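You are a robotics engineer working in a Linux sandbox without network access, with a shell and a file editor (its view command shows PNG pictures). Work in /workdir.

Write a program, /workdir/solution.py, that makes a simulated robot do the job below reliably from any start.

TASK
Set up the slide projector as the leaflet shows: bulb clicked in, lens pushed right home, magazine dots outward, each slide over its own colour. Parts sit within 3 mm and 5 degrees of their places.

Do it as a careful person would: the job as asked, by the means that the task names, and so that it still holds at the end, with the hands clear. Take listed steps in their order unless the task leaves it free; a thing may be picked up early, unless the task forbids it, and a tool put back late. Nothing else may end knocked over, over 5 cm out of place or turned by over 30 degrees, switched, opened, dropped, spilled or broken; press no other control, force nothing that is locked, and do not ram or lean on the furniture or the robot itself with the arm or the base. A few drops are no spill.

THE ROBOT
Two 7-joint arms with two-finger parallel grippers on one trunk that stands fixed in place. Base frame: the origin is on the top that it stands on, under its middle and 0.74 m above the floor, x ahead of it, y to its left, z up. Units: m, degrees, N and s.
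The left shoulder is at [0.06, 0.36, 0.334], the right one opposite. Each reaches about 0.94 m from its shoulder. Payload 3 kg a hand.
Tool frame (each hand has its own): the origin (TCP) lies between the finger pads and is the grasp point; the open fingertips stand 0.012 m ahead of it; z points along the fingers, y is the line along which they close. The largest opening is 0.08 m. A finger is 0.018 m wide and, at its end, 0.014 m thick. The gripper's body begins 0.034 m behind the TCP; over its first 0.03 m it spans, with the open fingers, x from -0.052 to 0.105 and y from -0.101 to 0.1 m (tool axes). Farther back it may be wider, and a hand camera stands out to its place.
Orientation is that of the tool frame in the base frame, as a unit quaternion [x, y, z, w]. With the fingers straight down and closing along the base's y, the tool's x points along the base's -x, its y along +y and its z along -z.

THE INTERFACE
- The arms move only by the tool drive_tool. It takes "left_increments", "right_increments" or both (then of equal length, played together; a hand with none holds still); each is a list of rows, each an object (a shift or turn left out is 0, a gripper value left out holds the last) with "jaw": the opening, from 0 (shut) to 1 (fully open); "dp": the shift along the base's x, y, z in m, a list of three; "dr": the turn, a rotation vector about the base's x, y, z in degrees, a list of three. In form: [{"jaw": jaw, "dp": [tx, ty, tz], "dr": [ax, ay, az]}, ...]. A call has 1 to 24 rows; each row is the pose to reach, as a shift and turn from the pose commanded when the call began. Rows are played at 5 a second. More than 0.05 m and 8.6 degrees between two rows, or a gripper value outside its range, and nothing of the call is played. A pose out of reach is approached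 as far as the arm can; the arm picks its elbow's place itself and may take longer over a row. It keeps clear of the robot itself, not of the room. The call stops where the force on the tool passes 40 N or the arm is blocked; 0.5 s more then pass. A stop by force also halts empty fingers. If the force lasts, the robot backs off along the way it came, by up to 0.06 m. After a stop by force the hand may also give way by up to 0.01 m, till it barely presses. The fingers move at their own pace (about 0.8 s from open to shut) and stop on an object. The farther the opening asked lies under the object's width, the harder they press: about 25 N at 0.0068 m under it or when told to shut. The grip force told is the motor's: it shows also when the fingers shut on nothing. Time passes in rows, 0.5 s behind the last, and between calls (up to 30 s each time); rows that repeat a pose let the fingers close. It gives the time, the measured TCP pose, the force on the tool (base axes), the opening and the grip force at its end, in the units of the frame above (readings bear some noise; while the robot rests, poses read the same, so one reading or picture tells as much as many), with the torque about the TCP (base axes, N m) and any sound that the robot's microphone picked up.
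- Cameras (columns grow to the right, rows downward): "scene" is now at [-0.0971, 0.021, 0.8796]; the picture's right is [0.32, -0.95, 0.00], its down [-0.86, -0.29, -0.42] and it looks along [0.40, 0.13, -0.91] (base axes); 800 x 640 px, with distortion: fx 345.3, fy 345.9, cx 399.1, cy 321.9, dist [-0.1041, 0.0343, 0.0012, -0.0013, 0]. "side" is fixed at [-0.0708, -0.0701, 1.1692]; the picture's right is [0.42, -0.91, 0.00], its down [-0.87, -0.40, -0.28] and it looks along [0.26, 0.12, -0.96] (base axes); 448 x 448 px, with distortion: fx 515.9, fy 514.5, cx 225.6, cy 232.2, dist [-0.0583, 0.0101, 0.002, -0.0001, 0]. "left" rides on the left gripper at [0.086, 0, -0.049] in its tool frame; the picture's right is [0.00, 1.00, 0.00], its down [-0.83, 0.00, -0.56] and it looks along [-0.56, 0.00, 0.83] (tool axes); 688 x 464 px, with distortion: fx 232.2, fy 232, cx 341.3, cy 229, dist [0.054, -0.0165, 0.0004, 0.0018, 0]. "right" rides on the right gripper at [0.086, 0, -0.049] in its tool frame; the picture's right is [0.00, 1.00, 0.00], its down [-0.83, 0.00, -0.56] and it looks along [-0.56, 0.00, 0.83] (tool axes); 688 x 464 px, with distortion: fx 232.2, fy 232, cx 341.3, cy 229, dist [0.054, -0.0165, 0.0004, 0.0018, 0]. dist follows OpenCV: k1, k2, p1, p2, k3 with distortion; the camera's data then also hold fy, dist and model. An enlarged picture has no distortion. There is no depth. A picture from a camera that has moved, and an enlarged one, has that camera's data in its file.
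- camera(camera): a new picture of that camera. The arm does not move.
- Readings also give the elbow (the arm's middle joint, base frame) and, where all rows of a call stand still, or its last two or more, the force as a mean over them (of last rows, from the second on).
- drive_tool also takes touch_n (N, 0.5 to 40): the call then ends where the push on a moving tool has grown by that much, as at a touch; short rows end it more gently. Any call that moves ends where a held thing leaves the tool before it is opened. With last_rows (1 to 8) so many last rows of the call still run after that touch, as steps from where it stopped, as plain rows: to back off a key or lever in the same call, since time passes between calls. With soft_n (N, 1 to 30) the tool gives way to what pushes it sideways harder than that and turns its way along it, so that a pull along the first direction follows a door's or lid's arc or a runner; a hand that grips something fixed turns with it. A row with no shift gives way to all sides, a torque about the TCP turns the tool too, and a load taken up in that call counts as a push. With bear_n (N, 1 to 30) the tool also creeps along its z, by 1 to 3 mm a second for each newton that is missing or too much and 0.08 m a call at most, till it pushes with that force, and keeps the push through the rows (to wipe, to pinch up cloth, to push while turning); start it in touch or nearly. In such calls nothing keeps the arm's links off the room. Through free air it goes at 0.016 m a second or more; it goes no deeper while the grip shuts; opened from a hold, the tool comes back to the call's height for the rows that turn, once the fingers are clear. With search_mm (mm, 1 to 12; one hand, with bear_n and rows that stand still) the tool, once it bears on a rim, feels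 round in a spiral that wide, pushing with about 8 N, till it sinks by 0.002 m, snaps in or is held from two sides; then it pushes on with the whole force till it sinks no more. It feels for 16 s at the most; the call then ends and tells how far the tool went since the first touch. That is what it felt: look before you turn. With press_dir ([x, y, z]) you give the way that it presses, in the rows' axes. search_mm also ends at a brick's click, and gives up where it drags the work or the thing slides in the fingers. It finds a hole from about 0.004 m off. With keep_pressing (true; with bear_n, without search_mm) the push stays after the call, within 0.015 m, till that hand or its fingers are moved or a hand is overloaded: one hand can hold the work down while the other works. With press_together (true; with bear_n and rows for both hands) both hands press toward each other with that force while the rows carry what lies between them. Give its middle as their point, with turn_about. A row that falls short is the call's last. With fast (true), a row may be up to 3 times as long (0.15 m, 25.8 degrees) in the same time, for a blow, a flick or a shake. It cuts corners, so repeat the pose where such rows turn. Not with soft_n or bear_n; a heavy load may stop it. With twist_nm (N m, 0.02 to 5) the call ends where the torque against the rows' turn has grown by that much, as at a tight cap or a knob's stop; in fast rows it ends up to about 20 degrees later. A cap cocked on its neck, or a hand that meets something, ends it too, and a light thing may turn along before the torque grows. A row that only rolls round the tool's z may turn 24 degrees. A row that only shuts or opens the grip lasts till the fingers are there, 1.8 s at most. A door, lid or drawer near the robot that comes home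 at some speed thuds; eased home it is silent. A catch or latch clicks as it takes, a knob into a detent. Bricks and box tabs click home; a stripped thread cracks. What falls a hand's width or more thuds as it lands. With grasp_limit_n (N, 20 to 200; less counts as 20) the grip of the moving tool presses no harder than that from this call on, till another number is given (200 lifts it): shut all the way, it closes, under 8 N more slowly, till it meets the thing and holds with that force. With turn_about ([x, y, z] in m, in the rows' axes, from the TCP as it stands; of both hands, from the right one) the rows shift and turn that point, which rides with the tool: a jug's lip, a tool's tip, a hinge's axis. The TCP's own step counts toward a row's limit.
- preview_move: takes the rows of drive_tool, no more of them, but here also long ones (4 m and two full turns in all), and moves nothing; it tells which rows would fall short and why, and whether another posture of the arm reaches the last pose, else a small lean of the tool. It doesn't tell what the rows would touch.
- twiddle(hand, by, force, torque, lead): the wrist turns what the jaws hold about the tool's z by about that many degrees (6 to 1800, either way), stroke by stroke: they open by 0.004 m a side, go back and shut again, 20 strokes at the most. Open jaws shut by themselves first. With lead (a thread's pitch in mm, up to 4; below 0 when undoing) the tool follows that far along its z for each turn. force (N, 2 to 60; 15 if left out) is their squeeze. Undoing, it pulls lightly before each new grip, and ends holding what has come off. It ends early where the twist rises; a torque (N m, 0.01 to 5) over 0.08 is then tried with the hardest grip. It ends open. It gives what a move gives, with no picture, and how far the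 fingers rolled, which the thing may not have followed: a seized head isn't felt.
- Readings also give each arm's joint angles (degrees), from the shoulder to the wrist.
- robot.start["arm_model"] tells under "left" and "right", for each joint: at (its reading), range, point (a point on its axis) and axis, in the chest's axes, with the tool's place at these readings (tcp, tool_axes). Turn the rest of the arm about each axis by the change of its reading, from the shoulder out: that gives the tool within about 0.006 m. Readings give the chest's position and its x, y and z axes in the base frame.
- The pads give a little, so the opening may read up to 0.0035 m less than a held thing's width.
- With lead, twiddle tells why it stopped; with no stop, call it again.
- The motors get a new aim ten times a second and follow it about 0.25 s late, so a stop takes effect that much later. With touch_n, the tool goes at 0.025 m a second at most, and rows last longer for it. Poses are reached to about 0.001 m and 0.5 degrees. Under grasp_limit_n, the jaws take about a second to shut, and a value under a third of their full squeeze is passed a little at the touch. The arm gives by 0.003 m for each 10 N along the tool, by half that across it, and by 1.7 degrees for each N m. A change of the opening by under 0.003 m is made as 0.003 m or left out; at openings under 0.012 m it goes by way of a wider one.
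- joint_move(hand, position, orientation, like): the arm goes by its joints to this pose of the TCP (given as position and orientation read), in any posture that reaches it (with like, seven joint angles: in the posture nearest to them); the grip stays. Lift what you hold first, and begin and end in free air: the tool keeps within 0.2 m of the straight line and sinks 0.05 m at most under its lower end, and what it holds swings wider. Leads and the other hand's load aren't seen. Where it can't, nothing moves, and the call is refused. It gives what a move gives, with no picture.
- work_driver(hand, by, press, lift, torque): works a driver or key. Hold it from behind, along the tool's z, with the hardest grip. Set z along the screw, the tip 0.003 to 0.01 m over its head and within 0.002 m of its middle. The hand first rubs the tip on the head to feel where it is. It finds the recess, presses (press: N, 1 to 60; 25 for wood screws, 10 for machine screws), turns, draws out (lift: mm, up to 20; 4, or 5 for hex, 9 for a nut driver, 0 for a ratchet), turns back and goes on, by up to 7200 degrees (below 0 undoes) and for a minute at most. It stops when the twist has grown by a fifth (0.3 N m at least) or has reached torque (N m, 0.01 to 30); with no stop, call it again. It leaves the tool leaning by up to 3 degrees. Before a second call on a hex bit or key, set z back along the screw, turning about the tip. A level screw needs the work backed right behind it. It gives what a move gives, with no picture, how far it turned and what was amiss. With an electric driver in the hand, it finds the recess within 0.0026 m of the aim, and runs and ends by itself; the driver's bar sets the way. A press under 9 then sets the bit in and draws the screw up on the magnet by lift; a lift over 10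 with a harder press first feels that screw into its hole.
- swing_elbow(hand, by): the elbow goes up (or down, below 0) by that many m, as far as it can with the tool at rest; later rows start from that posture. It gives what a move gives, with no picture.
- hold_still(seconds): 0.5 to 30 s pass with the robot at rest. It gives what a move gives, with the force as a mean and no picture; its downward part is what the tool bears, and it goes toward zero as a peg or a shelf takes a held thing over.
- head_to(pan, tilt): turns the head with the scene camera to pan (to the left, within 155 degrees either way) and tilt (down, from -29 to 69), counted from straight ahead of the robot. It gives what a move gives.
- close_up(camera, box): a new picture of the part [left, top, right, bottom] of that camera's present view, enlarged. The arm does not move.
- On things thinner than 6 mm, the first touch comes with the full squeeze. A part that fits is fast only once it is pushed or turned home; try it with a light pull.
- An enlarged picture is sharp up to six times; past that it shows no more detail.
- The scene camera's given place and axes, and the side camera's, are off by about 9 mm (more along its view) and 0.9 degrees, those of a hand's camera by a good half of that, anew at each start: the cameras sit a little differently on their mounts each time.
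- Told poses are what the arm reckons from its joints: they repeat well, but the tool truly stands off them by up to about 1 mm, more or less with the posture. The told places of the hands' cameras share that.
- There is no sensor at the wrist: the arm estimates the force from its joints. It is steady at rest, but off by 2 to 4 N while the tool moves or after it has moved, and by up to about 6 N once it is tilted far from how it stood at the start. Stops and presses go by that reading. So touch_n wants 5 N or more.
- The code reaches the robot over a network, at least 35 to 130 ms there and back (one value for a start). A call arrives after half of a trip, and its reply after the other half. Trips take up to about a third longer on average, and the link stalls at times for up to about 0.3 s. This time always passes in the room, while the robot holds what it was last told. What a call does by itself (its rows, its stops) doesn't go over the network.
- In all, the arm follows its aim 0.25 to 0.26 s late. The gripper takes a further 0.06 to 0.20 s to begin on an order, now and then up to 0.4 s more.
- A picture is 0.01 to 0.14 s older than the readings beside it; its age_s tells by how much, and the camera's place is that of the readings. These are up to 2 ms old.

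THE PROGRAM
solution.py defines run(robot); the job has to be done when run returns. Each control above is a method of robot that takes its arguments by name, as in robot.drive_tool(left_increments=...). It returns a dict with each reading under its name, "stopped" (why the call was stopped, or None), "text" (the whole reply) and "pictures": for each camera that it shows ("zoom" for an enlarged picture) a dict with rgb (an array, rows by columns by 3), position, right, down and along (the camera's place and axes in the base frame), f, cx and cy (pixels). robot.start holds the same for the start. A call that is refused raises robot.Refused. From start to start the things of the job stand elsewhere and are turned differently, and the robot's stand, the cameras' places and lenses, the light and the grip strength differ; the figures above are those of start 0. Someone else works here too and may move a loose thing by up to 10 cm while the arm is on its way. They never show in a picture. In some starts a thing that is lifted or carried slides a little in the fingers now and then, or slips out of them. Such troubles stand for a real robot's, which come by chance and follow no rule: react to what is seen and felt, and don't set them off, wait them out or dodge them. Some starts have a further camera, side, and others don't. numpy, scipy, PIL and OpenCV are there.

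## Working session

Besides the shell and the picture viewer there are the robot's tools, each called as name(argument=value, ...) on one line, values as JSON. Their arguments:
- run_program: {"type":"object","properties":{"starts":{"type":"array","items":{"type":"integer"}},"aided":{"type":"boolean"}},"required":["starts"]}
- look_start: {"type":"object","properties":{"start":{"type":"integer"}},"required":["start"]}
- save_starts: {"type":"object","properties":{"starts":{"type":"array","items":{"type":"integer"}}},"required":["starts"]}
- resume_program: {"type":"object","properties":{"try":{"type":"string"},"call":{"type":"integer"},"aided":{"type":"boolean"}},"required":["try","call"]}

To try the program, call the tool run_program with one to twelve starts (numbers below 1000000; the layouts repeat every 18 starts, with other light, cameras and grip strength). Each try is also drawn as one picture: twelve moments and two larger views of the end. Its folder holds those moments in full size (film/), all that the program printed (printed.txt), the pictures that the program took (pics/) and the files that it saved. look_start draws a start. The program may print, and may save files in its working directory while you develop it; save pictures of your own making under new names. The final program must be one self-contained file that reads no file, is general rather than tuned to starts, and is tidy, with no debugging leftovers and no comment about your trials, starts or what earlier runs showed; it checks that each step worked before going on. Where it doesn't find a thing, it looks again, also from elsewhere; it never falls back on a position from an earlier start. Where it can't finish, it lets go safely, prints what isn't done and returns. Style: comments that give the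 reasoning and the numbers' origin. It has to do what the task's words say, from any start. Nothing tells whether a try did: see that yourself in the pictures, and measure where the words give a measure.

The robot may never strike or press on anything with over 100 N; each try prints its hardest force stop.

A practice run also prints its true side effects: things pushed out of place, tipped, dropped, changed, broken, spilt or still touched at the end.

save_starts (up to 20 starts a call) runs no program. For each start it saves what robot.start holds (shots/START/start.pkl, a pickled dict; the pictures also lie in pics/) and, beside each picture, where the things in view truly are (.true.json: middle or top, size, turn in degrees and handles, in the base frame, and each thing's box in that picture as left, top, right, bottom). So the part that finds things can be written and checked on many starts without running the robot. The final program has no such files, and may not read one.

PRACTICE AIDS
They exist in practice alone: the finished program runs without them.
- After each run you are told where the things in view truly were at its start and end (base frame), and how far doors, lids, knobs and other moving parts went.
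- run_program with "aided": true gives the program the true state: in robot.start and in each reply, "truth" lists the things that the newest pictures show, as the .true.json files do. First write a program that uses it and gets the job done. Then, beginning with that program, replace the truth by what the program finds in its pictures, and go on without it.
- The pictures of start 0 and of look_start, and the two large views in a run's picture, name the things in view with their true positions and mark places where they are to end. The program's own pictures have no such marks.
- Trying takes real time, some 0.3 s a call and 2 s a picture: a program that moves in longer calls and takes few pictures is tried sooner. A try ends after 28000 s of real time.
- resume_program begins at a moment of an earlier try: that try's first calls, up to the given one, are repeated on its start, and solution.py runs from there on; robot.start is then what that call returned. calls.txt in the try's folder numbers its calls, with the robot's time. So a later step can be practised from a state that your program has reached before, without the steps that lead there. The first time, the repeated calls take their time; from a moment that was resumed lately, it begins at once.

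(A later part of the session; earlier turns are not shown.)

View /workdir/runs/002_start0/pics/002_zoom.png

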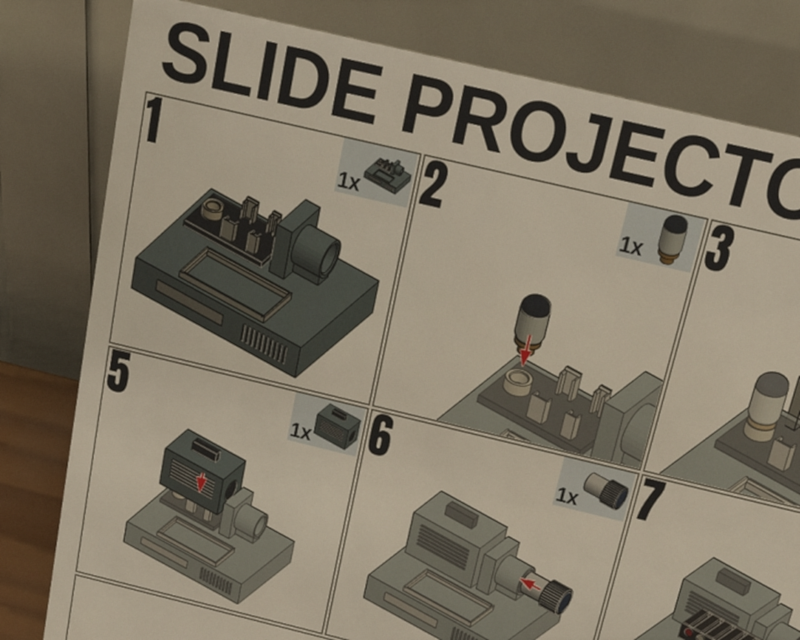

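View /workdir/runs/002_start0/pics/006_zoom.png

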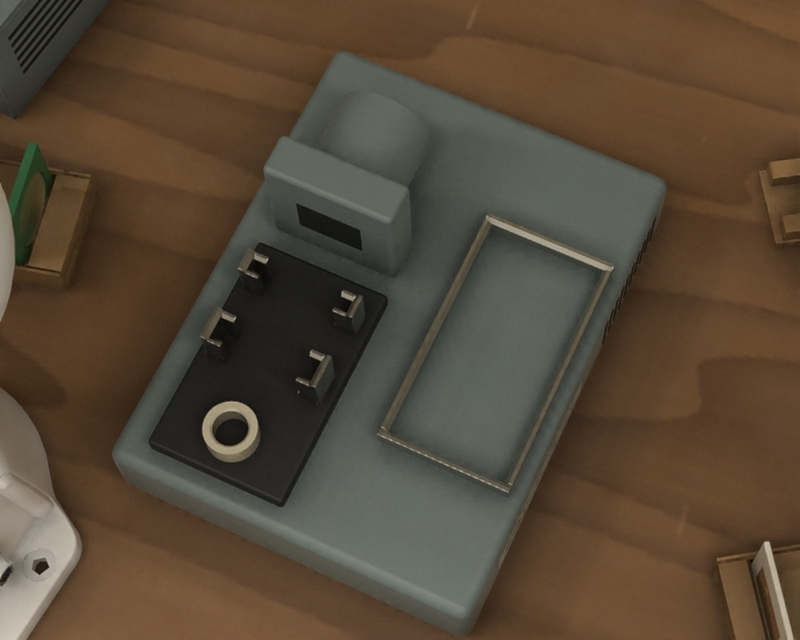

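View /workdir/runs/002_start0/pics/007_zoom.png

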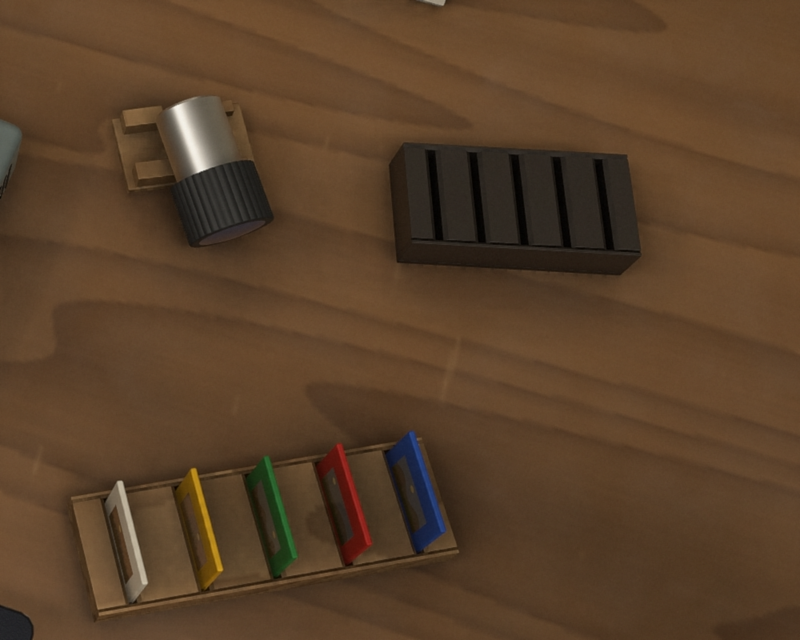

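View /workdir/runs/002_start0/pics/008_zoom.png

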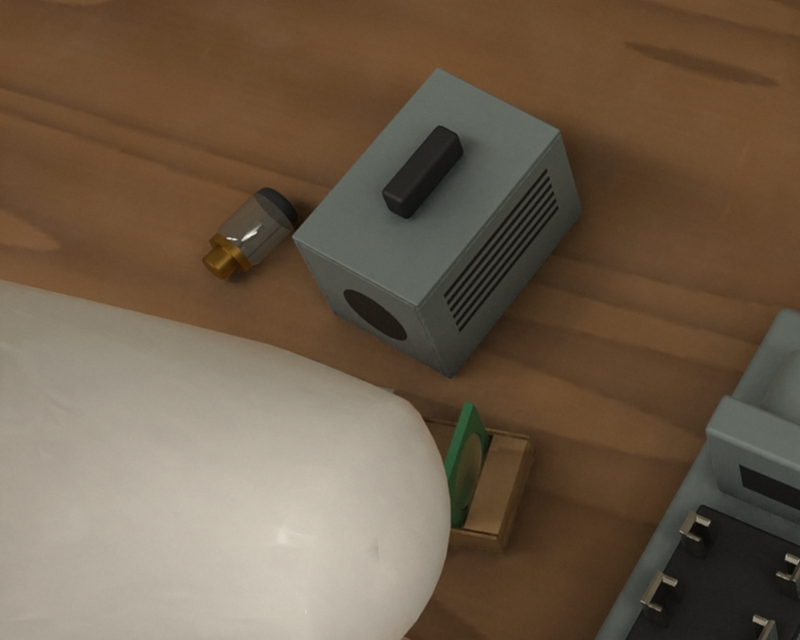

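View /workdir/runs/002_start0/film.png

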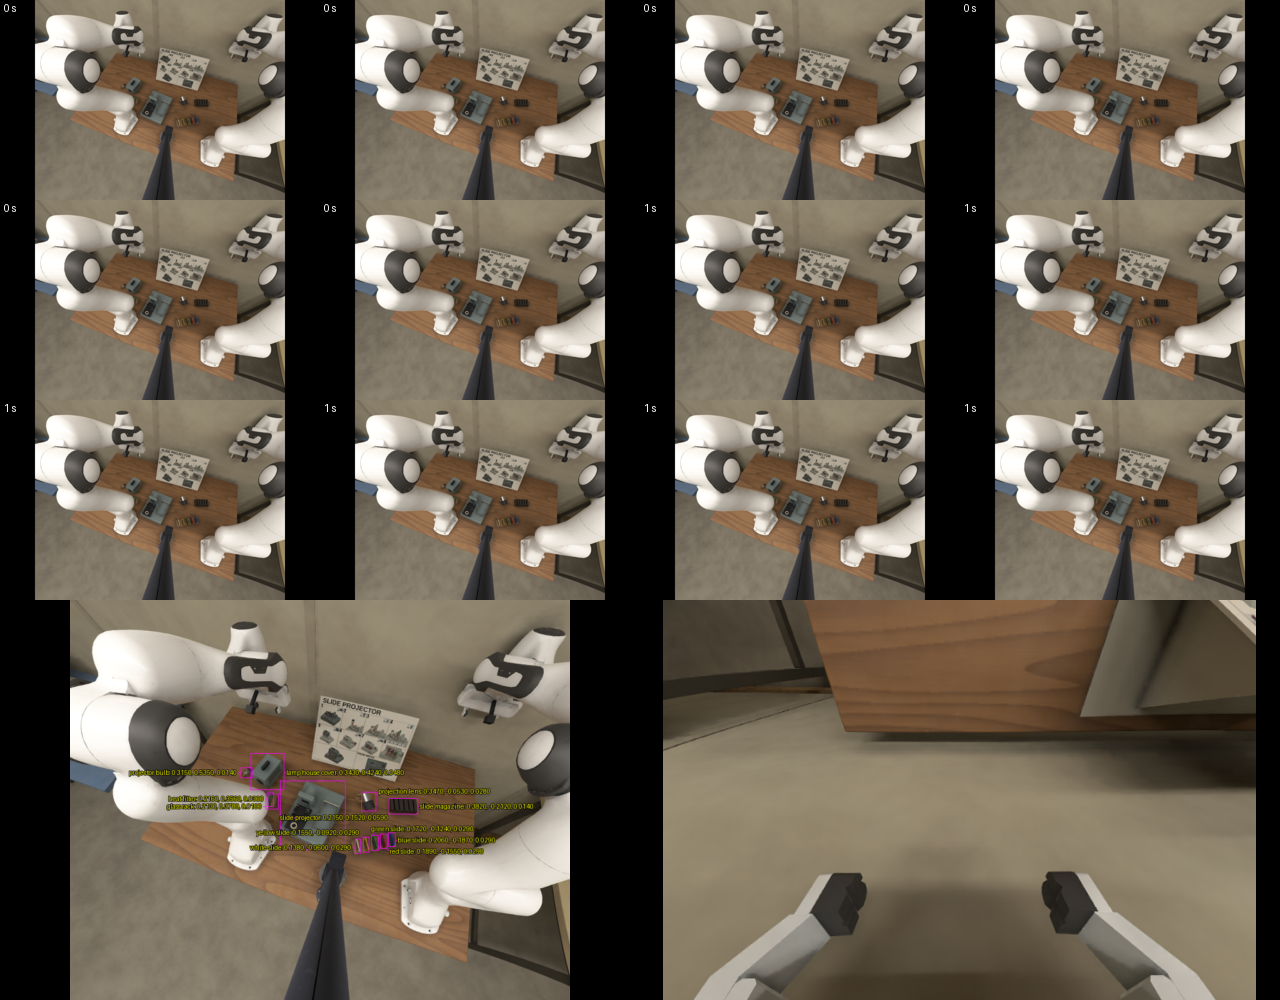

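```bash
cd /workdir; cat > summ.py <<'E'
import pickle,json,glob,sys
import numpy as np
for s in map(int,sys.argv[1:]):
    d=pickle.load(open(f'shots/{s}/start.pkl','rb'))
    th={}
    for f in glob.glob(f'shots/{s}/pics/*.true.json'):
        for t in json.load(open(f))['things']: th[t['name']]=t
    print('==',s,list(d['pictures']),'L',d['left_position'],d['left_orientation'],'R',d['right_position'],d['right_orientation'],d['head pan, tilt'],d['chest position'])
    print('   sh',d['arm_model']['left']['point'][0],d['arm_model']['right']['point'][0], 'cam',d['pictures']['scene']['position'],d['pictures']['scene']['f'],d['pictures']['scene']['rgb'].shape,d['pictures']['left']['f'],d['pictures']['left']['rgb'].shape)
    for n,t in th.items():
        print('   %-18s'%n,t['centre'],t['size'],t['yaw'],t['tilt'],t['foot_top_z'],{k:v for k,v in t.items() if k not in('name','centre','size','yaw','tilt','foot_top_z','box')} or '')
E
python3 summ.py 0 1 2 3 4 5 6 7 8 9 10 11 12 13 14 15 16 17
```

```text
== 0 ['scene', 'right', 'left', 'side'] L [0.4643, 0.4219, 0.3132] [0.0, 1.0, 0.0, 0.0] R [0.6943, -0.3591, 0.3125] [0.0, 1.0, 0.001, 0.0] [18.5, 64.9] [-0.0001, -0.0002, 0.3342]
   sh [0.06, 0.36, 0.0] [0.06, -0.36, 0.0] cam [-0.0971  0.021   0.8796] 345.3 (640, 800, 3) 232.2 (464, 688, 3)
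   slide projector    [0.215, 0.152, 0.059] [0.25, 0.19, 0.118] -6.0 0 [0.0, 0.118] 
   condenser lens     [0.21, 0.4, 0.03] [0.01, 0.052, 0.052] -82.0 0 [0.004, 0.056] 
   heat filter        [0.216, 0.356, 0.03] [0.005, 0.052, 0.052] -82.0 0 [0.004, 0.056] 
   lamp house cover   [0.343, 0.424, 0.048] [0.124, 0.08, 0.096] -12.0 0 [0.0, 0.096] 
   projection lens    [0.347, -0.053, 0.028] [0.072, 0.046, 0.046] -145.0 14 [-0.004, 0.06] 
   slide magazine     [0.382, -0.212, 0.014] [0.118, 0.058, 0.028] 105.0 0 [0.0, 0.028] 
   red slide          [0.189, -0.155, 0.029] [0.003, 0.05, 0.05] -62.0 0 [0.004, 0.054] 
   white slide        [0.138, -0.06, 0.029] [0.003, 0.05, 0.05] -62.0 0 [0.004, 0.054] 
   blue slide         [0.206, -0.187, 0.029] [0.003, 0.05, 0.05] -62.0 0 [0.004, 0.054] 
   yellow slide       [0.155, -0.092, 0.029] [0.003, 0.05, 0.05] -62.0 0 [0.004, 0.054] 
   green slide        [0.172, -0.124, 0.029] [0.003, 0.05, 0.05] -62.0 0 [0.004, 0.054] 
   projector bulb     [0.315, 0.535, 0.014] [0.028, 0.028, 0.057] 85.0 90 [0.0, 0.028] 
   glass rack         [0.213, 0.378, 0.01] [0.09, 0.06, 0.02] -82.0 0 [0.0, 0.02] 
   lamp block         [0.21, 0.495, 0.01] [0.06, 0.06, 0.019] -90.0 0 [0.0, 0.019] 
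== 1 ['scene', 'right', 'left', 'side'] L [0.5353, 0.1621, 0.3215] [-0.001, 1.0, 0.0, 0.0] R [0.535, -0.34, 0.3197] [0.0, 1.0, 0.0, 0.0] [-8.2, 65.7] [0.0001, 0.0001, 0.334]
   sh [0.06, 0.36, 0.0] [0.06, -0.36, 0.0] cam [-0.0956 -0.0094  0.8786] 352.0 (640, 800, 3) 232.2 (464, 688, 3)
   slide projector    [0.288, 0.007, 0.059] [0.25, 0.19, 0.118] -74.0 0 [0.0, 0.118] 
   condenser lens     [0.256, 0.244, 0.03] [0.01, 0.052, 0.052] -93.0 0 [0.004, 0.056] 
   heat filter        [0.254, 0.2, 0.03] [0.005, 0.052, 0.052] -93.0 0 [0.004, 0.056] 
   lamp house cover   [0.367, 0.328, 0.048] [0.124, 0.08, 0.096] -89.0 0 [0.0, 0.096] 
   projection lens    [0.357, -0.192, 0.023] [0.072, 0.046, 0.046] 94.0 0 [0.0, 0.046] 
   slide magazine     [0.385, -0.448, 0.014] [0.118, 0.058, 0.028] 116.0 0 [0.0, 0.028] 
   red slide          [0.262, -0.343, 0.029] [0.003, 0.05, 0.05] -71.0 0 [0.004, 0.054] 
   white slide        [0.226, -0.242, 0.029] [0.003, 0.05, 0.05] -71.0 0 [0.004, 0.054] 
   blue slide         [0.274, -0.377, 0.029] [0.003, 0.05, 0.05] -71.0 0 [0.004, 0.054] 
   yellow slide       [0.238, -0.276, 0.029] [0.003, 0.05, 0.05] -71.0 0 [0.004, 0.054] 
   green slide        [0.25, -0.31, 0.029] [0.003, 0.05, 0.05] -71.0 0 [0.004, 0.054] 
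   projector bulb     [0.176, 0.28, 0.014] [0.028, 0.028, 0.057] 34.0 90 [0.0, 0.028] 
   leaflet            [0.588, -0.028, 0.133] [0.42, 0.193, 0.265] -88.0 0 [0.0, 0.265] 
   lens cradle        [0.425, -0.225, 0.008] [0.072, 0.044, 0.016] -90.0 0 [0.0, 0.016] 
   slide rack         [0.25, -0.31, 0.009] [0.18, 0.059, 0.018] -71.0 0 [0.0, 0.018] 
   glass rack         [0.255, 0.222, 0.01] [0.09, 0.06, 0.02] -93.0 0 [0.0, 0.02] 
== 2 ['scene', 'right', 'left', 'side'] L [0.4261, 0.5189, 0.3381] [-0.001, 1.0, 0.0, 0.0] R [0.5578, 0.0446, 0.3677] [0.0, 1.0, 0.0, 0.0] [11.3, 64.5] [0.0, -0.0001, 0.334]
   sh [0.06, 0.36, 0.0] [0.06, -0.36, 0.0] cam [-0.0945  0.0131  0.88  ] 343.8 (640, 800, 3) 232.2 (464, 688, 3)
   slide projector    [0.271, 0.219, 0.059] [0.25, 0.19, 0.118] -100.0 0 [0.0, 0.118] 
   condenser lens     [0.188, 0.45, 0.03] [0.01, 0.052, 0.052] -85.0 0 [0.004, 0.056] 
   heat filter        [0.193, 0.406, 0.03] [0.005, 0.052, 0.052] -85.0 0 [0.004, 0.056] 
   lamp house cover   [0.405, 0.547, 0.048] [0.124, 0.08, 0.096] 1.0 0 [0.0, 0.096] 
   projection lens    [0.458, 0.084, 0.023] [0.072, 0.046, 0.046] 111.0 0 [0.0, 0.046] 
   slide magazine     [0.506, -0.188, 0.014] [0.118, 0.058, 0.028] 43.0 0 [0.0, 0.028] 
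   red slide          [0.167, -0.084, 0.029] [0.003, 0.05, 0.05] -103.0 0 [0.004, 0.054] 
   white slide        [0.192, 0.021, 0.029] [0.003, 0.05, 0.05] -103.0 0 [0.004, 0.054] 
   blue slide         [0.159, -0.119, 0.029] [0.003, 0.05, 0.05] -103.0 0 [0.004, 0.054] 
   yellow slide       [0.184, -0.014, 0.029] [0.003, 0.05, 0.05] -103.0 0 [0.004, 0.054] 
   green slide        [0.175, -0.049, 0.029] [0.003, 0.05, 0.05] -103.0 0 [0.004, 0.054] 
   leaflet            [0.648, 0.183, 0.133] [0.42, 0.193, 0.265] -90.0 0 [0.0, 0.265] 
   lamp block         [0.26, 0.545, 0.01] [0.06, 0.06, 0.019] -90.0 0 [0.0, 0.019] 
   lens cradle        [0.425, -0.025, 0.008] [0.072, 0.044, 0.016] -90.0 0 [0.0, 0.016] 
   glass rack         [0.191, 0.428, 0.01] [0.09, 0.06, 0.02] -85.0 0 [0.0, 0.02] 
== 3 ['scene', 'right', 'left', 'side'] L [0.466, 0.2552, 0.3496] [0.0, 1.0, 0.0, 0.0] R [0.6945, -0.3608, 0.2407] [0.001, 1.0, 0.0, 0.0] [5.4, 62.6] [-0.0002, 0.0001, 0.334]
   sh [0.06, 0.36, 0.0] [0.06, -0.36, 0.0] cam [-0.0908  0.0066  0.8822] 456.9 (640, 800, 3) 232.2 (464, 688, 3)
   slide projector    [0.331, 0.11, 0.059] [0.25, 0.19, 0.118] -107.0 0 [0.0, 0.118] 
   condenser lens     [0.188, 0.349, 0.03] [0.01, 0.052, 0.052] -57.0 0 [0.004, 0.056] 
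   heat filter        [0.211, 0.312, 0.03] [0.005, 0.052, 0.052] -57.0 0 [0.004, 0.056] 
   lamp house cover   [0.44, 0.365, 0.048] [0.124, 0.08, 0.096] 116.0 0 [0.0, 0.096] 
   projection lens    [0.363, -0.119, 0.028] [0.072, 0.046, 0.046] 176.0 8 [0.0, 0.056] 
   slide magazine     [0.466, -0.329, 0.014] [0.118, 0.058, 0.028] 71.0 0 [0.0, 0.028] 
   red slide          [0.209, -0.178, 0.029] [0.003, 0.05, 0.05] -120.0 0 [0.004, 0.054] 
   white slide        [0.263, -0.084, 0.029] [0.003, 0.05, 0.05] -120.0 0 [0.004, 0.054] 
   blue slide         [0.191, -0.209, 0.029] [0.003, 0.05, 0.05] -120.0 0 [0.004, 0.054] 
   yellow slide       [0.245, -0.115, 0.029] [0.003, 0.05, 0.05] -120.0 0 [0.004, 0.054] 
   green slide        [0.227, -0.147, 0.029] [0.003, 0.05, 0.05] -120.0 0 [0.004, 0.054] 
   projector bulb     [0.336, 0.467, 0.014] [0.028, 0.028, 0.057] -13.0 90 [-0.006, 0.034] 
   leaflet            [0.641, 0.078, 0.133] [0.42, 0.193, 0.265] -94.0 0 [0.0, 0.265] 
   glass rack         [0.2, 0.33, 0.01] [0.09, 0.06, 0.02] -57.0 0 [0.0, 0.02] 
   lamp block         [0.271, 0.46, 0.01] [0.06, 0.06, 0.019] -121.0 0 [0.0, 0.019] 
== 4 ['scene', 'right', 'left', 'side'] L [0.658, 0.2325, 0.2946] [0.0, 1.0, 0.0, 0.0] R [0.554, -0.3791, 0.3691] [0.0, 1.0, 0.0, 0.0] [4.8, 66.9] [0.0, 0.0, 0.3341]
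   sh [0.06, 0.36, 0.0] [0.06, -0.36, 0.0] cam [-0.0969  0.0053  0.8773] 340.9 (640, 800, 3) 232.2 (464, 688, 3)
   slide projector    [0.2, 0.019, 0.059] [0.25, 0.19, 0.118] 10.0 0 [0.0, 0.118] 
   condenser lens     [0.218, 0.247, 0.03] [0.01, 0.052, 0.052] -104.0 0 [0.004, 0.056] 
   heat filter        [0.207, 0.204, 0.03] [0.005, 0.052, 0.052] -104.0 0 [0.004, 0.056] 
   lamp house cover   [0.321, 0.271, 0.048] [0.124, 0.08, 0.096] -89.0 0 [0.0, 0.096] 
   projection lens    [0.333, -0.193, 0.03] [0.072, 0.046, 0.046] -79.0 0 [0.007, 0.053] 
   slide magazine     [0.459, -0.253, 0.014] [0.118, 0.058, 0.028] -12.0 0 [0.0, 0.028] 
   red slide          [0.241, -0.255, 0.029] [0.003, 0.05, 0.05] -73.0 0 [0.004, 0.054] 
   white slide        [0.209, -0.152, 0.029] [0.003, 0.05, 0.05] -73.0 0 [0.004, 0.054] 
   blue slide         [0.251, -0.289, 0.029] [0.003, 0.05, 0.05] -73.0 0 [0.004, 0.054] 
   yellow slide       [0.22, -0.186, 0.029] [0.003, 0.05, 0.05] -73.0 0 [0.004, 0.054] 
   green slide        [0.23, -0.22, 0.029] [0.003, 0.05, 0.05] -73.0 0 [0.004, 0.054] 
   projector bulb     [0.332, 0.445, 0.014] [0.028, 0.028, 0.057] 127.0 90 [0.0, 0.028] 
   leaflet            [0.519, 0.062, 0.133] [0.42, 0.193, 0.265] -90.0 0 [0.0, 0.265] 
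== 5 ['scene', 'right', 'left', 'side'] L [0.6497, 0.1557, 0.2934] [-0.001, 1.0, 0.0, 0.0] R [0.5356, -0.3879, 0.3554] [0.0, 1.0, 0.0, -0.001] [-3.6, 60.5] [-0.0, -0.0001, 0.3339]
   sh [0.06, 0.36, 0.0] [0.06, -0.36, 0.0] cam [-0.0878 -0.0046  0.8848] 391.3 (640, 800, 3) 232.2 (464, 688, 3)
   slide projector    [0.253, -0.03, 0.059] [0.25, 0.19, 0.118] 4.0 0 [0.0, 0.118] 
   condenser lens     [0.205, 0.253, 0.03] [0.01, 0.052, 0.052] -115.0 0 [0.004, 0.056] 
   heat filter        [0.186, 0.213, 0.03] [0.005, 0.052, 0.052] -115.0 0 [0.004, 0.056] 
   lamp house cover   [0.393, 0.203, 0.048] [0.124, 0.08, 0.096] -77.0 0 [0.0, 0.096] 
   projection lens    [0.518, -0.281, 0.023] [0.072, 0.046, 0.046] 64.0 0 [0.0, 0.046] 
   slide magazine     [0.409, -0.422, 0.014] [0.118, 0.058, 0.028] -63.0 0 [0.0, 0.028] 
   red slide          [0.268, -0.293, 0.029] [0.003, 0.05, 0.05] -93.0 0 [0.004, 0.054] 
   white slide        [0.272, -0.186, 0.029] [0.003, 0.05, 0.05] -93.0 0 [0.004, 0.054] 
   blue slide         [0.266, -0.329, 0.029] [0.003, 0.05, 0.05] -93.0 0 [0.004, 0.054] 
   yellow slide       [0.271, -0.222, 0.029] [0.003, 0.05, 0.05] -93.0 0 [0.004, 0.054] 
   green slide        [0.269, -0.257, 0.029] [0.003, 0.05, 0.05] -93.0 0 [0.004, 0.054] 
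   projector bulb     [0.39, 0.379, 0.014] [0.028, 0.028, 0.057] 172.0 90 [0.0, 0.028] 
   leaflet            [0.627, 0.027, 0.133] [0.42, 0.193, 0.265] -95.0 0 [0.0, 0.265] 
   lens cradle        [0.425, -0.225, 0.008] [0.072, 0.044, 0.016] -90.0 0 [0.0, 0.016] 
== 6 ['scene', 'right', 'left', 'side'] L [0.6079, -0.0163, 0.2858] [0.0, 1.0, 0.0, 0.0] R [0.449, -0.5089, 0.3052] [0.0, 1.0, 0.0, 0.0] [-13.9, 65.3] [-0.0001, 0.0001, 0.334]
   sh [0.06, 0.36, 0.0] [0.06, -0.36, 0.0] cam [-0.0962 -0.0157  0.8791] 387.8 (640, 800, 3) 232.2 (464, 688, 3)
   slide projector    [0.309, -0.217, 0.059] [0.25, 0.19, 0.118] -93.0 0 [0.0, 0.118] 
   condenser lens     [0.18, 0.016, 0.03] [0.01, 0.052, 0.052] -108.0 0 [0.004, 0.056] 
   heat filter        [0.167, -0.026, 0.03] [0.005, 0.052, 0.052] -108.0 0 [0.004, 0.056] 
   lamp house cover   [0.373, 0.08, 0.048] [0.124, 0.08, 0.096] 81.0 0 [0.0, 0.096] 
   projection lens    [0.5, -0.444, 0.023] [0.072, 0.046, 0.046] 91.0 0 [0.0, 0.046] 
   slide magazine     [0.448, -0.571, 0.014] [0.118, 0.058, 0.028] 59.0 0 [0.0, 0.028] 
   red slide          [0.271, -0.519, 0.029] [0.003, 0.05, 0.05] -85.0 0 [0.004, 0.054] 
   white slide        [0.261, -0.412, 0.029] [0.003, 0.05, 0.05] -85.0 0 [0.004, 0.054] 
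   blue slide         [0.275, -0.555, 0.029] [0.003, 0.05, 0.05] -85.0 0 [0.004, 0.054] 
   yellow slide       [0.265, -0.448, 0.029] [0.003, 0.05, 0.05] -85.0 0 [0.004, 0.054] 
   green slide        [0.268, -0.483, 0.029] [0.003, 0.05, 0.05] -85.0 0 [0.004, 0.054] 
   projector bulb     [0.111, 0.185, 0.014] [0.028, 0.028, 0.057] -165.0 90 [0.0, 0.028] 
   leaflet            [0.611, -0.172, 0.133] [0.42, 0.193, 0.265] -88.0 0 [0.0, 0.265] 
   lens cradle        [0.425, -0.425, 0.008] [0.072, 0.044, 0.016] -90.0 0 [0.0, 0.016] 
   slide rack         [0.268, -0.483, 0.009] [0.18, 0.059, 0.018] -85.0 0 [0.0, 0.018] 
== 7 ['scene', 'right', 'left', 'side'] L [0.5311, 0.4115, 0.2713] [-0.002, 1.0, 0.0, 0.0] R [0.5524, -0.136, 0.3371] [-0.001, 1.0, 0.0, 0.0] [13.5, 64.3] [0.0001, 0.0002, 0.334]
   sh [0.06, 0.36, 0.0] [0.06, -0.36, 0.0] cam [-0.0906  0.0166  0.8711] 334.8 (640, 800, 3) 232.2 (464, 688, 3)
   slide projector    [0.233, 0.094, 0.059] [0.25, 0.19, 0.118] -25.0 0 [0.0, 0.118] 
   condenser lens     [0.298, 0.364, 0.03] [0.01, 0.052, 0.052] -112.0 0 [0.004, 0.056] 
   heat filter        [0.281, 0.323, 0.03] [0.005, 0.052, 0.052] -112.0 0 [0.004, 0.056] 
   lamp house cover   [0.445, 0.424, 0.048] [0.124, 0.08, 0.096] -27.0 0 [0.0, 0.096] 
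   projection lens    [0.328, -0.139, 0.03] [0.072, 0.046, 0.046] -113.0 0 [0.007, 0.053] 
   slide magazine     [0.326, -0.308, 0.014] [0.118, 0.058, 0.028] -147.0 0 [0.0, 0.028] 
   red slide          [0.177, -0.232, 0.029] [0.003, 0.05, 0.05] -77.0 0 [0.004, 0.054] 
   white slide        [0.152, -0.126, 0.029] [0.003, 0.05, 0.05] -77.0 0 [0.004, 0.054] 
   blue slide         [0.185, -0.267, 0.029] [0.003, 0.05, 0.05] -77.0 0 [0.004, 0.054] 
   yellow slide       [0.161, -0.161, 0.029] [0.003, 0.05, 0.05] -77.0 0 [0.004, 0.054] 
   green slide        [0.169, -0.197, 0.029] [0.003, 0.05, 0.05] -77.0 0 [0.004, 0.054] 
   projector bulb     [0.035, 0.508, 0.014] [0.028, 0.028, 0.057] -17.0 90 [0.0, 0.028] 
   leaflet            [0.531, 0.091, 0.133] [0.42, 0.193, 0.265] -96.0 0 [0.0, 0.265] 
   glass rack         [0.29, 0.344, 0.01] [0.09, 0.06, 0.02] -112.0 0 [0.0, 0.02] 
   lens cradle        [0.326, -0.143, 0.008] [0.072, 0.044, 0.016] -113.0 0 [0.0, 0.016] 
== 8 ['scene', 'right', 'left', 'side'] L [0.3994, 0.5373, 0.3171] [0.0, 1.0, 0.0, 0.0] R [0.5966, -0.0116, 0.308] [0.0, 1.0, 0.0, 0.0] [20.7, 61.9] [-0.0, 0.0001, 0.3338]
   sh [0.06, 0.36, 0.0] [0.06, -0.36, 0.0] cam [-0.0941  0.0248  0.8831] 450.0 (640, 800, 3) 232.2 (464, 688, 3)
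   slide projector    [0.287, 0.183, 0.059] [0.25, 0.19, 0.118] -8.0 0 [0.0, 0.118] 
   condenser lens     [0.257, 0.405, 0.03] [0.01, 0.052, 0.052] -57.0 0 [0.004, 0.056] 
   heat filter        [0.281, 0.368, 0.03] [0.005, 0.052, 0.052] -57.0 0 [0.004, 0.056] 
   lamp house cover   [0.412, 0.446, 0.048] [0.124, 0.08, 0.096] -62.0 0 [0.0, 0.096] 
   projection lens    [0.463, -0.007, 0.03] [0.072, 0.046, 0.046] -93.0 0 [0.007, 0.053] 
   slide magazine     [0.388, -0.141, 0.014] [0.118, 0.058, 0.028] 21.0 0 [0.0, 0.028] 
   red slide          [0.25, -0.096, 0.029] [0.003, 0.05, 0.05] -62.0 0 [0.004, 0.054] 
   white slide        [0.199, 0.0, 0.029] [0.003, 0.05, 0.05] -62.0 0 [0.004, 0.054] 
   blue slide         [0.267, -0.128, 0.029] [0.003, 0.05, 0.05] -62.0 0 [0.004, 0.054] 
   yellow slide       [0.216, -0.032, 0.029] [0.003, 0.05, 0.05] -62.0 0 [0.004, 0.054] 
   green slide        [0.233, -0.064, 0.029] [0.003, 0.05, 0.05] -62.0 0 [0.004, 0.054] 
   lens cradle        [0.463, -0.011, 0.008] [0.072, 0.044, 0.016] -93.0 0 [0.0, 0.016] 
   lamp block         [0.26, 0.545, 0.01] [0.06, 0.06, 0.019] -90.0 0 [0.0, 0.019] 
   leaflet            [0.631, 0.257, 0.133] [0.42, 0.193, 0.265] -92.0 0 [0.0, 0.265] 
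   glass rack         [0.269, 0.387, 0.01] [0.09, 0.06, 0.02] -57.0 0 [0.0, 0.02] 
== 9 ['scene', 'right', 'left', 'side'] L [0.555, 0.1016, 0.2896] [0.0, 1.0, 0.0, 0.0] R [0.49, -0.2752, 0.281] [0.0, 1.0, 0.0, 0.0] [0.2, 64.5] [-0.0, 0.0001, 0.3341]
   sh [0.06, 0.36, 0.0] [0.06, -0.36, 0.0] cam [-9.31e-02  3.00e-04  8.80e-01] 403.9 (640, 800, 3) 232.2 (464, 688, 3)
   slide projector    [0.354, 0.034, 0.059] [0.25, 0.19, 0.118] -167.0 0 [0.0, 0.118] 
   condenser lens     [0.222, 0.239, 0.03] [0.01, 0.052, 0.052] -92.0 0 [0.004, 0.056] 
   heat filter        [0.221, 0.195, 0.03] [0.005, 0.052, 0.052] -92.0 0 [0.004, 0.056] 
   lamp house cover   [0.38, 0.278, 0.048] [0.124, 0.08, 0.096] 59.0 0 [0.0, 0.096] 
   projection lens    [0.447, -0.154, 0.03] [0.072, 0.046, 0.046] -93.0 0 [0.007, 0.053] 
   slide magazine     [0.476, -0.282, 0.014] [0.118, 0.058, 0.028] 84.0 0 [0.0, 0.028] 
   red slide          [0.218, -0.3, 0.029] [0.003, 0.05, 0.05] -54.0 0 [0.004, 0.054] 
   white slide        [0.154, -0.213, 0.029] [0.003, 0.05, 0.05] -54.0 0 [0.004, 0.054] 
   blue slide         [0.24, -0.329, 0.029] [0.003, 0.05, 0.05] -54.0 0 [0.004, 0.054] 
   yellow slide       [0.176, -0.242, 0.029] [0.003, 0.05, 0.05] -54.0 0 [0.004, 0.054] 
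   green slide        [0.197, -0.271, 0.029] [0.003, 0.05, 0.05] -54.0 0 [0.004, 0.054] 
   projector bulb     [0.139, 0.213, 0.014] [0.028, 0.028, 0.057] -74.0 90 [0.0, 0.028] 
   leaflet            [0.632, 0.007, 0.133] [0.42, 0.193, 0.265] -91.0 0 [0.0, 0.265] 
   lens cradle        [0.446, -0.158, 0.008] [0.072, 0.044, 0.016] -93.0 0 [0.0, 0.016] 
   slide rack         [0.197, -0.271, 0.009] [0.18, 0.059, 0.018] -54.0 0 [0.0, 0.018] 
== 10 ['scene', 'right', 'left', 'side'] L [0.5107, 0.4301, 0.3109] [0.0, 1.0, 0.0, 0.0] R [0.6941, -0.3591, 0.3108] [-0.001, 1.0, 0.0, 0.0] [13.7, 61.9] [0.0001, 0.0001, 0.334]
   sh [0.06, 0.36, 0.0] [0.06, -0.36, 0.0] cam [-0.0916  0.0166  0.8831] 384.3 (640, 800, 3) 232.2 (464, 688, 3)
   slide projector    [0.293, 0.167, 0.059] [0.25, 0.19, 0.118] -100.0 0 [0.0, 0.118] 
   condenser lens     [0.197, 0.397, 0.03] [0.01, 0.052, 0.052] -98.0 0 [0.004, 0.056] 
   heat filter        [0.191, 0.353, 0.03] [0.005, 0.052, 0.052] -98.0 0 [0.004, 0.056] 
   lamp house cover   [0.388, 0.451, 0.048] [0.124, 0.08, 0.096] -168.0 0 [0.0, 0.096] 
   projection lens    [0.472, 0.02, 0.023] [0.072, 0.046, 0.046] -10.0 0 [0.0, 0.046] 
   slide magazine     [0.546, -0.215, 0.014] [0.118, 0.058, 0.028] 114.0 0 [0.0, 0.028] 
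   red slide          [0.28, -0.171, 0.029] [0.003, 0.05, 0.05] -104.0 0 [0.004, 0.054] 
   white slide        [0.307, -0.066, 0.029] [0.003, 0.05, 0.05] -104.0 0 [0.004, 0.054] 
   blue slide         [0.272, -0.206, 0.029] [0.003, 0.05, 0.05] -104.0 0 [0.004, 0.054] 
   yellow slide       [0.298, -0.101, 0.029] [0.003, 0.05, 0.05] -104.0 0 [0.004, 0.054] 
   green slide        [0.289, -0.136, 0.029] [0.003, 0.05, 0.05] -104.0 0 [0.004, 0.054] 
   projector bulb     [0.325, 0.581, 0.014] [0.028, 0.028, 0.057] -95.0 90 [0.0, 0.028] 
   leaflet            [0.628, 0.206, 0.133] [0.42, 0.193, 0.265] -90.0 0 [0.0, 0.265] 
   lamp block         [0.26, 0.495, 0.01] [0.06, 0.06, 0.019] -90.0 0 [0.0, 0.019] 
   glass rack         [0.194, 0.375, 0.01] [0.09, 0.06, 0.02] -98.0 0 [0.0, 0.02] 
== 11 ['scene', 'right', 'left', 'side'] L [0.4247, 0.5285, 0.3159] [-0.001, 1.0, -0.001, 0.0] R [0.485, 0.0079, 0.3657] [0.0, 1.0, 0.0, 0.0] [18.7, 60.5] [-0.0, 0.0, 0.3341]
   sh [0.06, 0.36, 0.0] [0.06, -0.36, 0.0] cam [-0.0914  0.0232  0.8849] 344.9 (640, 800, 3) 232.2 (464, 688, 3)
   slide projector    [0.317, 0.22, 0.059] [0.25, 0.19, 0.118] -101.0 0 [0.0, 0.118] 
   condenser lens     [0.226, 0.459, 0.03] [0.01, 0.052, 0.052] -74.0 0 [0.004, 0.056] 
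   heat filter        [0.239, 0.416, 0.03] [0.005, 0.052, 0.052] -74.0 0 [0.004, 0.056] 
   lamp house cover   [0.395, 0.544, 0.048] [0.124, 0.08, 0.096] 174.0 0 [0.0, 0.096] 
   projection lens    [0.426, 0.017, 0.03] [0.072, 0.046, 0.046] -84.0 0 [0.007, 0.053] 
   slide magazine     [0.585, -0.105, 0.014] [0.118, 0.058, 0.028] 45.0 0 [0.0, 0.028] 
   red slide          [0.309, -0.129, 0.029] [0.003, 0.05, 0.05] -78.0 0 [0.004, 0.054] 
   white slide        [0.287, -0.024, 0.029] [0.003, 0.05, 0.05] -78.0 0 [0.004, 0.054] 
   blue slide         [0.317, -0.165, 0.029] [0.003, 0.05, 0.05] -78.0 0 [0.004, 0.054] 
   yellow slide       [0.295, -0.059, 0.029] [0.003, 0.05, 0.05] -78.0 0 [0.004, 0.054] 
   green slide        [0.302, -0.094, 0.029] [0.003, 0.05, 0.05] -78.0 0 [0.004, 0.054] 
   projector bulb     [0.143, 0.565, 0.014] [0.028, 0.028, 0.057] 111.0 90 [-0.005, 0.033] 
   lens cradle        [0.426, 0.013, 0.008] [0.072, 0.044, 0.016] -84.0 0 [0.0, 0.016] 
   glass rack         [0.232, 0.437, 0.01] [0.09, 0.06, 0.02] -74.0 0 [0.0, 0.02] 
   lamp block         [0.209, 0.559, 0.01] [0.06, 0.06, 0.019] -104.0 0 [0.0, 0.019] 
   leaflet            [0.576, 0.247, 0.133] [0.42, 0.193, 0.265] -89.0 0 [0.0, 0.265] 
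== 12 ['scene', 'right', 'left', 'side'] L [0.6198, 0.2192, 0.2761] [0.0, 1.0, 0.0, 0.0] R [0.5495, -0.2989, 0.3242] [-0.001, 1.0, 0.001, 0.001] [-5.0, 64.4] [0.0001, 0.0002, 0.334]
   sh [0.06, 0.36, 0.0] [0.06, -0.36, 0.0] cam [-0.0933 -0.0059  0.8801] 451.1 (640, 800, 3) 232.2 (464, 688, 3)
   slide projector    [0.265, 0.019, 0.059] [0.25, 0.19, 0.118] -179.0 0 [0.0, 0.118] 
   condenser lens     [0.275, 0.215, 0.03] [0.01, 0.052, 0.052] -92.0 0 [0.004, 0.056] 
   heat filter        [0.273, 0.171, 0.03] [0.005, 0.052, 0.052] -92.0 0 [0.004, 0.056] 
   lamp house cover   [0.372, 0.291, 0.048] [0.124, 0.08, 0.096] 87.0 0 [0.0, 0.096] 
   projection lens    [0.439, -0.03, 0.023] [0.072, 0.046, 0.046] 105.0 0 [0.0, 0.046] 
   slide magazine     [0.49, -0.379, 0.014] [0.118, 0.058, 0.028] 20.0 0 [0.0, 0.028] 
   red slide          [0.226, -0.292, 0.029] [0.003, 0.05, 0.05] -108.0 0 [0.004, 0.054] 
   white slide        [0.259, -0.189, 0.029] [0.003, 0.05, 0.05] -108.0 0 [0.004, 0.054] 
   blue slide         [0.215, -0.327, 0.029] [0.003, 0.05, 0.05] -108.0 0 [0.004, 0.054] 
   yellow slide       [0.248, -0.224, 0.029] [0.003, 0.05, 0.05] -108.0 0 [0.004, 0.054] 
   green slide        [0.237, -0.258, 0.029] [0.003, 0.05, 0.05] -108.0 0 [0.004, 0.054] 
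   projector bulb     [0.168, 0.221, 0.014] [0.028, 0.028, 0.057] 112.0 90 [0.0, 0.028] 
   leaflet            [0.645, -0.029, 0.133] [0.42, 0.193, 0.265] -93.0 0 [0.0, 0.265] 
   lens cradle        [0.425, -0.225, 0.008] [0.072, 0.044, 0.016] -90.0 0 [0.0, 0.016] 
   glass rack         [0.274, 0.193, 0.01] [0.09, 0.06, 0.02] -92.0 0 [0.0, 0.02] 
   slide rack         [0.237, -0.258, 0.009] [0.18, 0.059, 0.018] -108.0 0 [0.0, 0.018] 
== 13 ['scene', 'right', 'left', 'side'] L [0.544, -0.076, 0.2821] [0.0, 1.0, 0.0, 0.0] R [0.3271, -0.4333, 0.3224] [0.0, 1.0, 0.0, 0.001] [-8.0, 63.4] [0.0002, -0.0001, 0.3338]
   sh [0.06, 0.36, 0.0] [0.06, -0.36, 0.0] cam [-0.0922 -0.0096  0.8814] 368.6 (640, 800, 3) 232.2 (464, 688, 3)
   slide projector    [0.258, -0.123, 0.059] [0.25, 0.19, 0.118] 89.0 0 [0.0, 0.118] 
   condenser lens     [0.246, 0.115, 0.03] [0.01, 0.052, 0.052] -109.0 0 [0.004, 0.056] 
   heat filter        [0.232, 0.074, 0.03] [0.005, 0.052, 0.052] -109.0 0 [0.004, 0.056] 
   lamp house cover   [0.4, 0.178, 0.048] [0.124, 0.08, 0.096] -105.0 0 [0.0, 0.096] 
   projection lens    [0.424, -0.145, 0.023] [0.072, 0.046, 0.046] -112.0 0 [0.0, 0.046] 
   slide magazine     [0.487, -0.519, 0.014] [0.118, 0.058, 0.028] -129.0 0 [0.0, 0.028] 
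   red slide          [0.338, -0.412, 0.029] [0.003, 0.05, 0.05] -67.0 0 [0.004, 0.054] 
   white slide        [0.296, -0.312, 0.029] [0.003, 0.05, 0.05] -67.0 0 [0.004, 0.054] 
   blue slide         [0.352, -0.445, 0.029] [0.003, 0.05, 0.05] -67.0 0 [0.004, 0.054] 
   yellow slide       [0.31, -0.346, 0.029] [0.003, 0.05, 0.05] -67.0 0 [0.004, 0.054] 
   green slide        [0.324, -0.379, 0.029] [0.003, 0.05, 0.05] -67.0 0 [0.004, 0.054] 
   projector bulb     [0.062, 0.238, 0.014] [0.028, 0.028, 0.057] 115.0 90 [0.0, 0.028] 
   leaflet            [0.638, -0.074, 0.133] [0.42, 0.193, 0.265] -85.0 0 [0.0, 0.265] 
   slide rack         [0.324, -0.379, 0.009] [0.18, 0.059, 0.018] -67.0 0 [0.0, 0.018] 
   lens cradle        [0.425, -0.325, 0.008] [0.072, 0.044, 0.016] -90.0 0 [0.0, 0.016] 
   glass rack         [0.239, 0.095, 0.01] [0.09, 0.06, 0.02] -109.0 0 [0.0, 0.02] 
== 14 ['scene', 'right', 'left', 'side'] L [0.6031, 0.2165, 0.2646] [0.0, 1.0, 0.0, 0.0] R [0.6943, -0.3599, 0.2643] [0.0, 1.0, 0.0, 0.0] [-6.3, 68.0] [-0.0001, 0.0001, 0.334]
   sh [0.06, 0.36, 0.0] [0.06, -0.36, 0.0] cam [-0.0987 -0.0068  0.8761] 361.5 (640, 800, 3) 232.2 (464, 688, 3)
   slide projector    [0.287, 0.065, 0.059] [0.25, 0.19, 0.118] 178.0 0 [0.0, 0.118] 
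   condenser lens     [0.228, 0.265, 0.03] [0.01, 0.052, 0.052] -81.0 0 [0.004, 0.056] 
   heat filter        [0.235, 0.221, 0.03] [0.005, 0.052, 0.052] -81.0 0 [0.004, 0.056] 
   lamp house cover   [0.401, 0.257, 0.048] [0.124, 0.08, 0.096] 100.0 0 [0.0, 0.096] 
   projection lens    [0.415, -0.106, 0.023] [0.072, 0.046, 0.046] 92.0 0 [0.0, 0.046] 
   slide magazine     [0.448, -0.285, 0.014] [0.118, 0.058, 0.028] 93.0 0 [0.0, 0.028] 
   red slide          [0.168, -0.253, 0.029] [0.003, 0.05, 0.05] -112.0 0 [0.004, 0.054] 
   white slide        [0.208, -0.152, 0.029] [0.003, 0.05, 0.05] -112.0 0 [0.004, 0.054] 
   blue slide         [0.154, -0.286, 0.029] [0.003, 0.05, 0.05] -112.0 0 [0.004, 0.054] 
   yellow slide       [0.194, -0.186, 0.029] [0.003, 0.05, 0.05] -112.0 0 [0.004, 0.054] 
   green slide        [0.181, -0.219, 0.029] [0.003, 0.05, 0.05] -112.0 0 [0.004, 0.054] 
   projector bulb     [0.079, 0.241, 0.014] [0.028, 0.028, 0.057] 179.0 90 [-0.002, 0.03] 
   leaflet            [0.582, 0.014, 0.133] [0.42, 0.193, 0.265] -93.0 0 [0.0, 0.265] 
== 15 ['scene', 'right', 'left', 'side'] L [0.4418, 0.3596, 0.3193] [0.0, 1.0, 0.0, 0.0] R [0.5559, -0.0325, 0.3368] [0.0, 1.0, 0.001, 0.0] [11.7, 61.7] [-0.0, 0.0003, 0.334]
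   sh [0.06, 0.36, 0.0] [0.06, -0.36, 0.0] cam [-0.0908  0.0144  0.8834] 345.6 (640, 800, 3) 232.2 (464, 688, 3)
   slide projector    [0.304, 0.12, 0.059] [0.25, 0.19, 0.118] 100.0 0 [0.0, 0.118] 
   condenser lens     [0.333, 0.358, 0.03] [0.01, 0.052, 0.052] -101.0 0 [0.004, 0.056] 
   heat filter        [0.325, 0.315, 0.03] [0.005, 0.052, 0.052] -101.0 0 [0.004, 0.056] 
   lamp house cover   [0.425, 0.495, 0.048] [0.124, 0.08, 0.096] -123.0 0 [0.0, 0.096] 
   projection lens    [0.392, -0.072, 0.023] [0.072, 0.046, 0.046] 179.0 0 [0.0, 0.046] 
   slide magazine     [0.536, -0.259, 0.014] [0.118, 0.058, 0.028] 98.0 0 [0.0, 0.028] 
   red slide          [0.236, -0.162, 0.029] [0.003, 0.05, 0.05] -125.0 0 [0.004, 0.054] 
   white slide        [0.298, -0.074, 0.029] [0.003, 0.05, 0.05] -125.0 0 [0.004, 0.054] 
   blue slide         [0.215, -0.192, 0.029] [0.003, 0.05, 0.05] -125.0 0 [0.004, 0.054] 
   yellow slide       [0.277, -0.103, 0.029] [0.003, 0.05, 0.05] -125.0 0 [0.004, 0.054] 
   green slide        [0.256, -0.133, 0.029] [0.003, 0.05, 0.05] -125.0 0 [0.004, 0.054] 
   leaflet            [0.615, 0.089, 0.133] [0.42, 0.193, 0.265] -96.0 0 [0.0, 0.265] 
   glass rack         [0.329, 0.337, 0.01] [0.09, 0.06, 0.02] -101.0 0 [0.0, 0.02] 
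   lens cradle        [0.425, -0.125, 0.008] [0.072, 0.044, 0.016] -90.0 0 [0.0, 0.016] 
   lamp block         [0.26, 0.445, 0.01] [0.06, 0.06, 0.019] -90.0 0 [0.0, 0.019] 
== 16 ['scene', 'right', 'left', 'side'] L [0.4362, 0.5102, 0.3246] [0.0, 1.0, 0.001, -0.001] R [0.5569, 0.0584, 0.3038] [0.0, 1.0, 0.0, 0.0] [14.1, 63.7] [0.0002, -0.0001, 0.3338]
   sh [0.06, 0.36, 0.0] [0.06, -0.36, 0.0] cam [-0.0941  0.0165  0.8809] 438.5 (640, 800, 3) 232.2 (464, 688, 3)
   slide projector    [0.301, 0.177, 0.059] [0.25, 0.19, 0.118] -88.0 0 [0.0, 0.118] 
   condenser lens     [0.232, 0.393, 0.03] [0.01, 0.052, 0.052] -106.0 0 [0.004, 0.056] 
   heat filter        [0.22, 0.351, 0.03] [0.005, 0.052, 0.052] -106.0 0 [0.004, 0.056] 
   lamp house cover   [0.36, 0.434, 0.048] [0.124, 0.08, 0.096] 100.0 0 [0.0, 0.096] 
   projection lens    [0.403, -0.007, 0.022] [0.072, 0.046, 0.046] 100.0 12 [-0.009, 0.053] 
   slide magazine     [0.302, -0.242, 0.014] [0.118, 0.058, 0.028] 69.0 0 [0.0, 0.028] 
   red slide          [0.255, -0.097, 0.029] [0.003, 0.05, 0.05] -114.0 0 [0.004, 0.054] 
   white slide        [0.3, 0.001, 0.029] [0.003, 0.05, 0.05] -114.0 0 [0.004, 0.054] 
   blue slide         [0.241, -0.13, 0.029] [0.003, 0.05, 0.05] -114.0 0 [0.004, 0.054] 
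   yellow slide       [0.285, -0.032, 0.029] [0.003, 0.05, 0.05] -114.0 0 [0.004, 0.054] 
   green slide        [0.27, -0.064, 0.029] [0.003, 0.05, 0.05] -114.0 0 [0.004, 0.054] 
   projector bulb     [0.059, 0.484, 0.014] [0.028, 0.028, 0.057] 71.0 90 [0.0, 0.028] 
   leaflet            [0.565, 0.153, 0.133] [0.42, 0.193, 0.265] -87.0 0 [0.0, 0.265] 
   lens cradle        [0.374, -0.077, 0.008] [0.072, 0.044, 0.016] -90.0 0 [0.0, 0.016] 
   lamp block         [0.21, 0.495, 0.01] [0.06, 0.06, 0.019] -90.0 0 [0.0, 0.019] 
   glass rack         [0.226, 0.372, 0.01] [0.09, 0.06, 0.02] -106.0 0 [0.0, 0.02] 
== 17 ['scene', 'right', 'left', 'side'] L [0.563, 0.1724, 0.2678] [0.0, 1.0, 0.0, 0.0] R [0.4534, -0.3154, 0.3305] [0.0, 1.0, 0.0, 0.0] [-2.8, 65.2] [-0.0, 0.0001, 0.3341]
   sh [0.06, 0.36, 0.0] [0.06, -0.36, 0.0] cam [-0.0943 -0.0033  0.8792] 434.1 (640, 800, 3) 232.2 (464, 688, 3)
   slide projector    [0.3, 0.009, 0.059] [0.25, 0.19, 0.118] 175.0 0 [0.0, 0.118] 
   condenser lens     [0.322, 0.255, 0.03] [0.01, 0.052, 0.052] -107.0 0 [0.004, 0.056] 
   heat filter        [0.309, 0.213, 0.03] [0.005, 0.052, 0.052] -107.0 0 [0.004, 0.056] 
   lamp house cover   [0.502, 0.288, 0.048] [0.124, 0.08, 0.096] -150.0 0 [0.0, 0.096] 
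   projection lens    [0.369, -0.178, 0.023] [0.072, 0.046, 0.046] -94.0 0 [0.0, 0.046] 
   slide magazine     [0.462, -0.397, 0.014] [0.118, 0.058, 0.028] 171.0 0 [0.0, 0.028] 
   red slide          [0.224, -0.318, 0.029] [0.003, 0.05, 0.05] -124.0 0 [0.004, 0.054] 
   white slide        [0.285, -0.229, 0.029] [0.003, 0.05, 0.05] -124.0 0 [0.004, 0.054] 
   blue slide         [0.204, -0.348, 0.029] [0.003, 0.05, 0.05] -124.0 0 [0.004, 0.054] 
   yellow slide       [0.264, -0.259, 0.029] [0.003, 0.05, 0.05] -124.0 0 [0.004, 0.054] 
   green slide        [0.244, -0.289, 0.029] [0.003, 0.05, 0.05] -124.0 0 [0.004, 0.054] 
   projector bulb     [0.079, 0.202, 0.014] [0.028, 0.028, 0.057] 110.0 90 [0.0, 0.028] 
   leaflet            [0.598, -0.052, 0.133] [0.42, 0.193, 0.265] -83.0 0 [0.0, 0.265] 
   lens cradle        [0.425, -0.225, 0.008] [0.072, 0.044, 0.016] -90.0 0 [0.0, 0.016] 
   glass rack         [0.316, 0.234, 0.01] [0.09, 0.06, 0.02] -107.0 0 [0.0, 0.02] 
   slide rack         [0.244, -0.289, 0.009] [0.18, 0.059, 0.018] -124.0 0 [0.0, 0.018] 
```

```bash
cd /workdir; mkdir -p v; python3 -c "
import cv2,numpy as np
for k in range(3):
    ims=[]
    for s in range(6*k,6*k+6):
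        im=cv2.imread(f'shots/{s}/pics/000_scene.png'); im=cv2.resize(im,(660,528)); cv2.putText(im,str(s),(10,30),0,1,(0,255,255),2); ims.append(im)
    cv2.imwrite(f'v/m{k}.png',np.vstack([np.hstack(ims[:3]),np.hstack(ims[3:])]))
"
```

```text
(no output)
```

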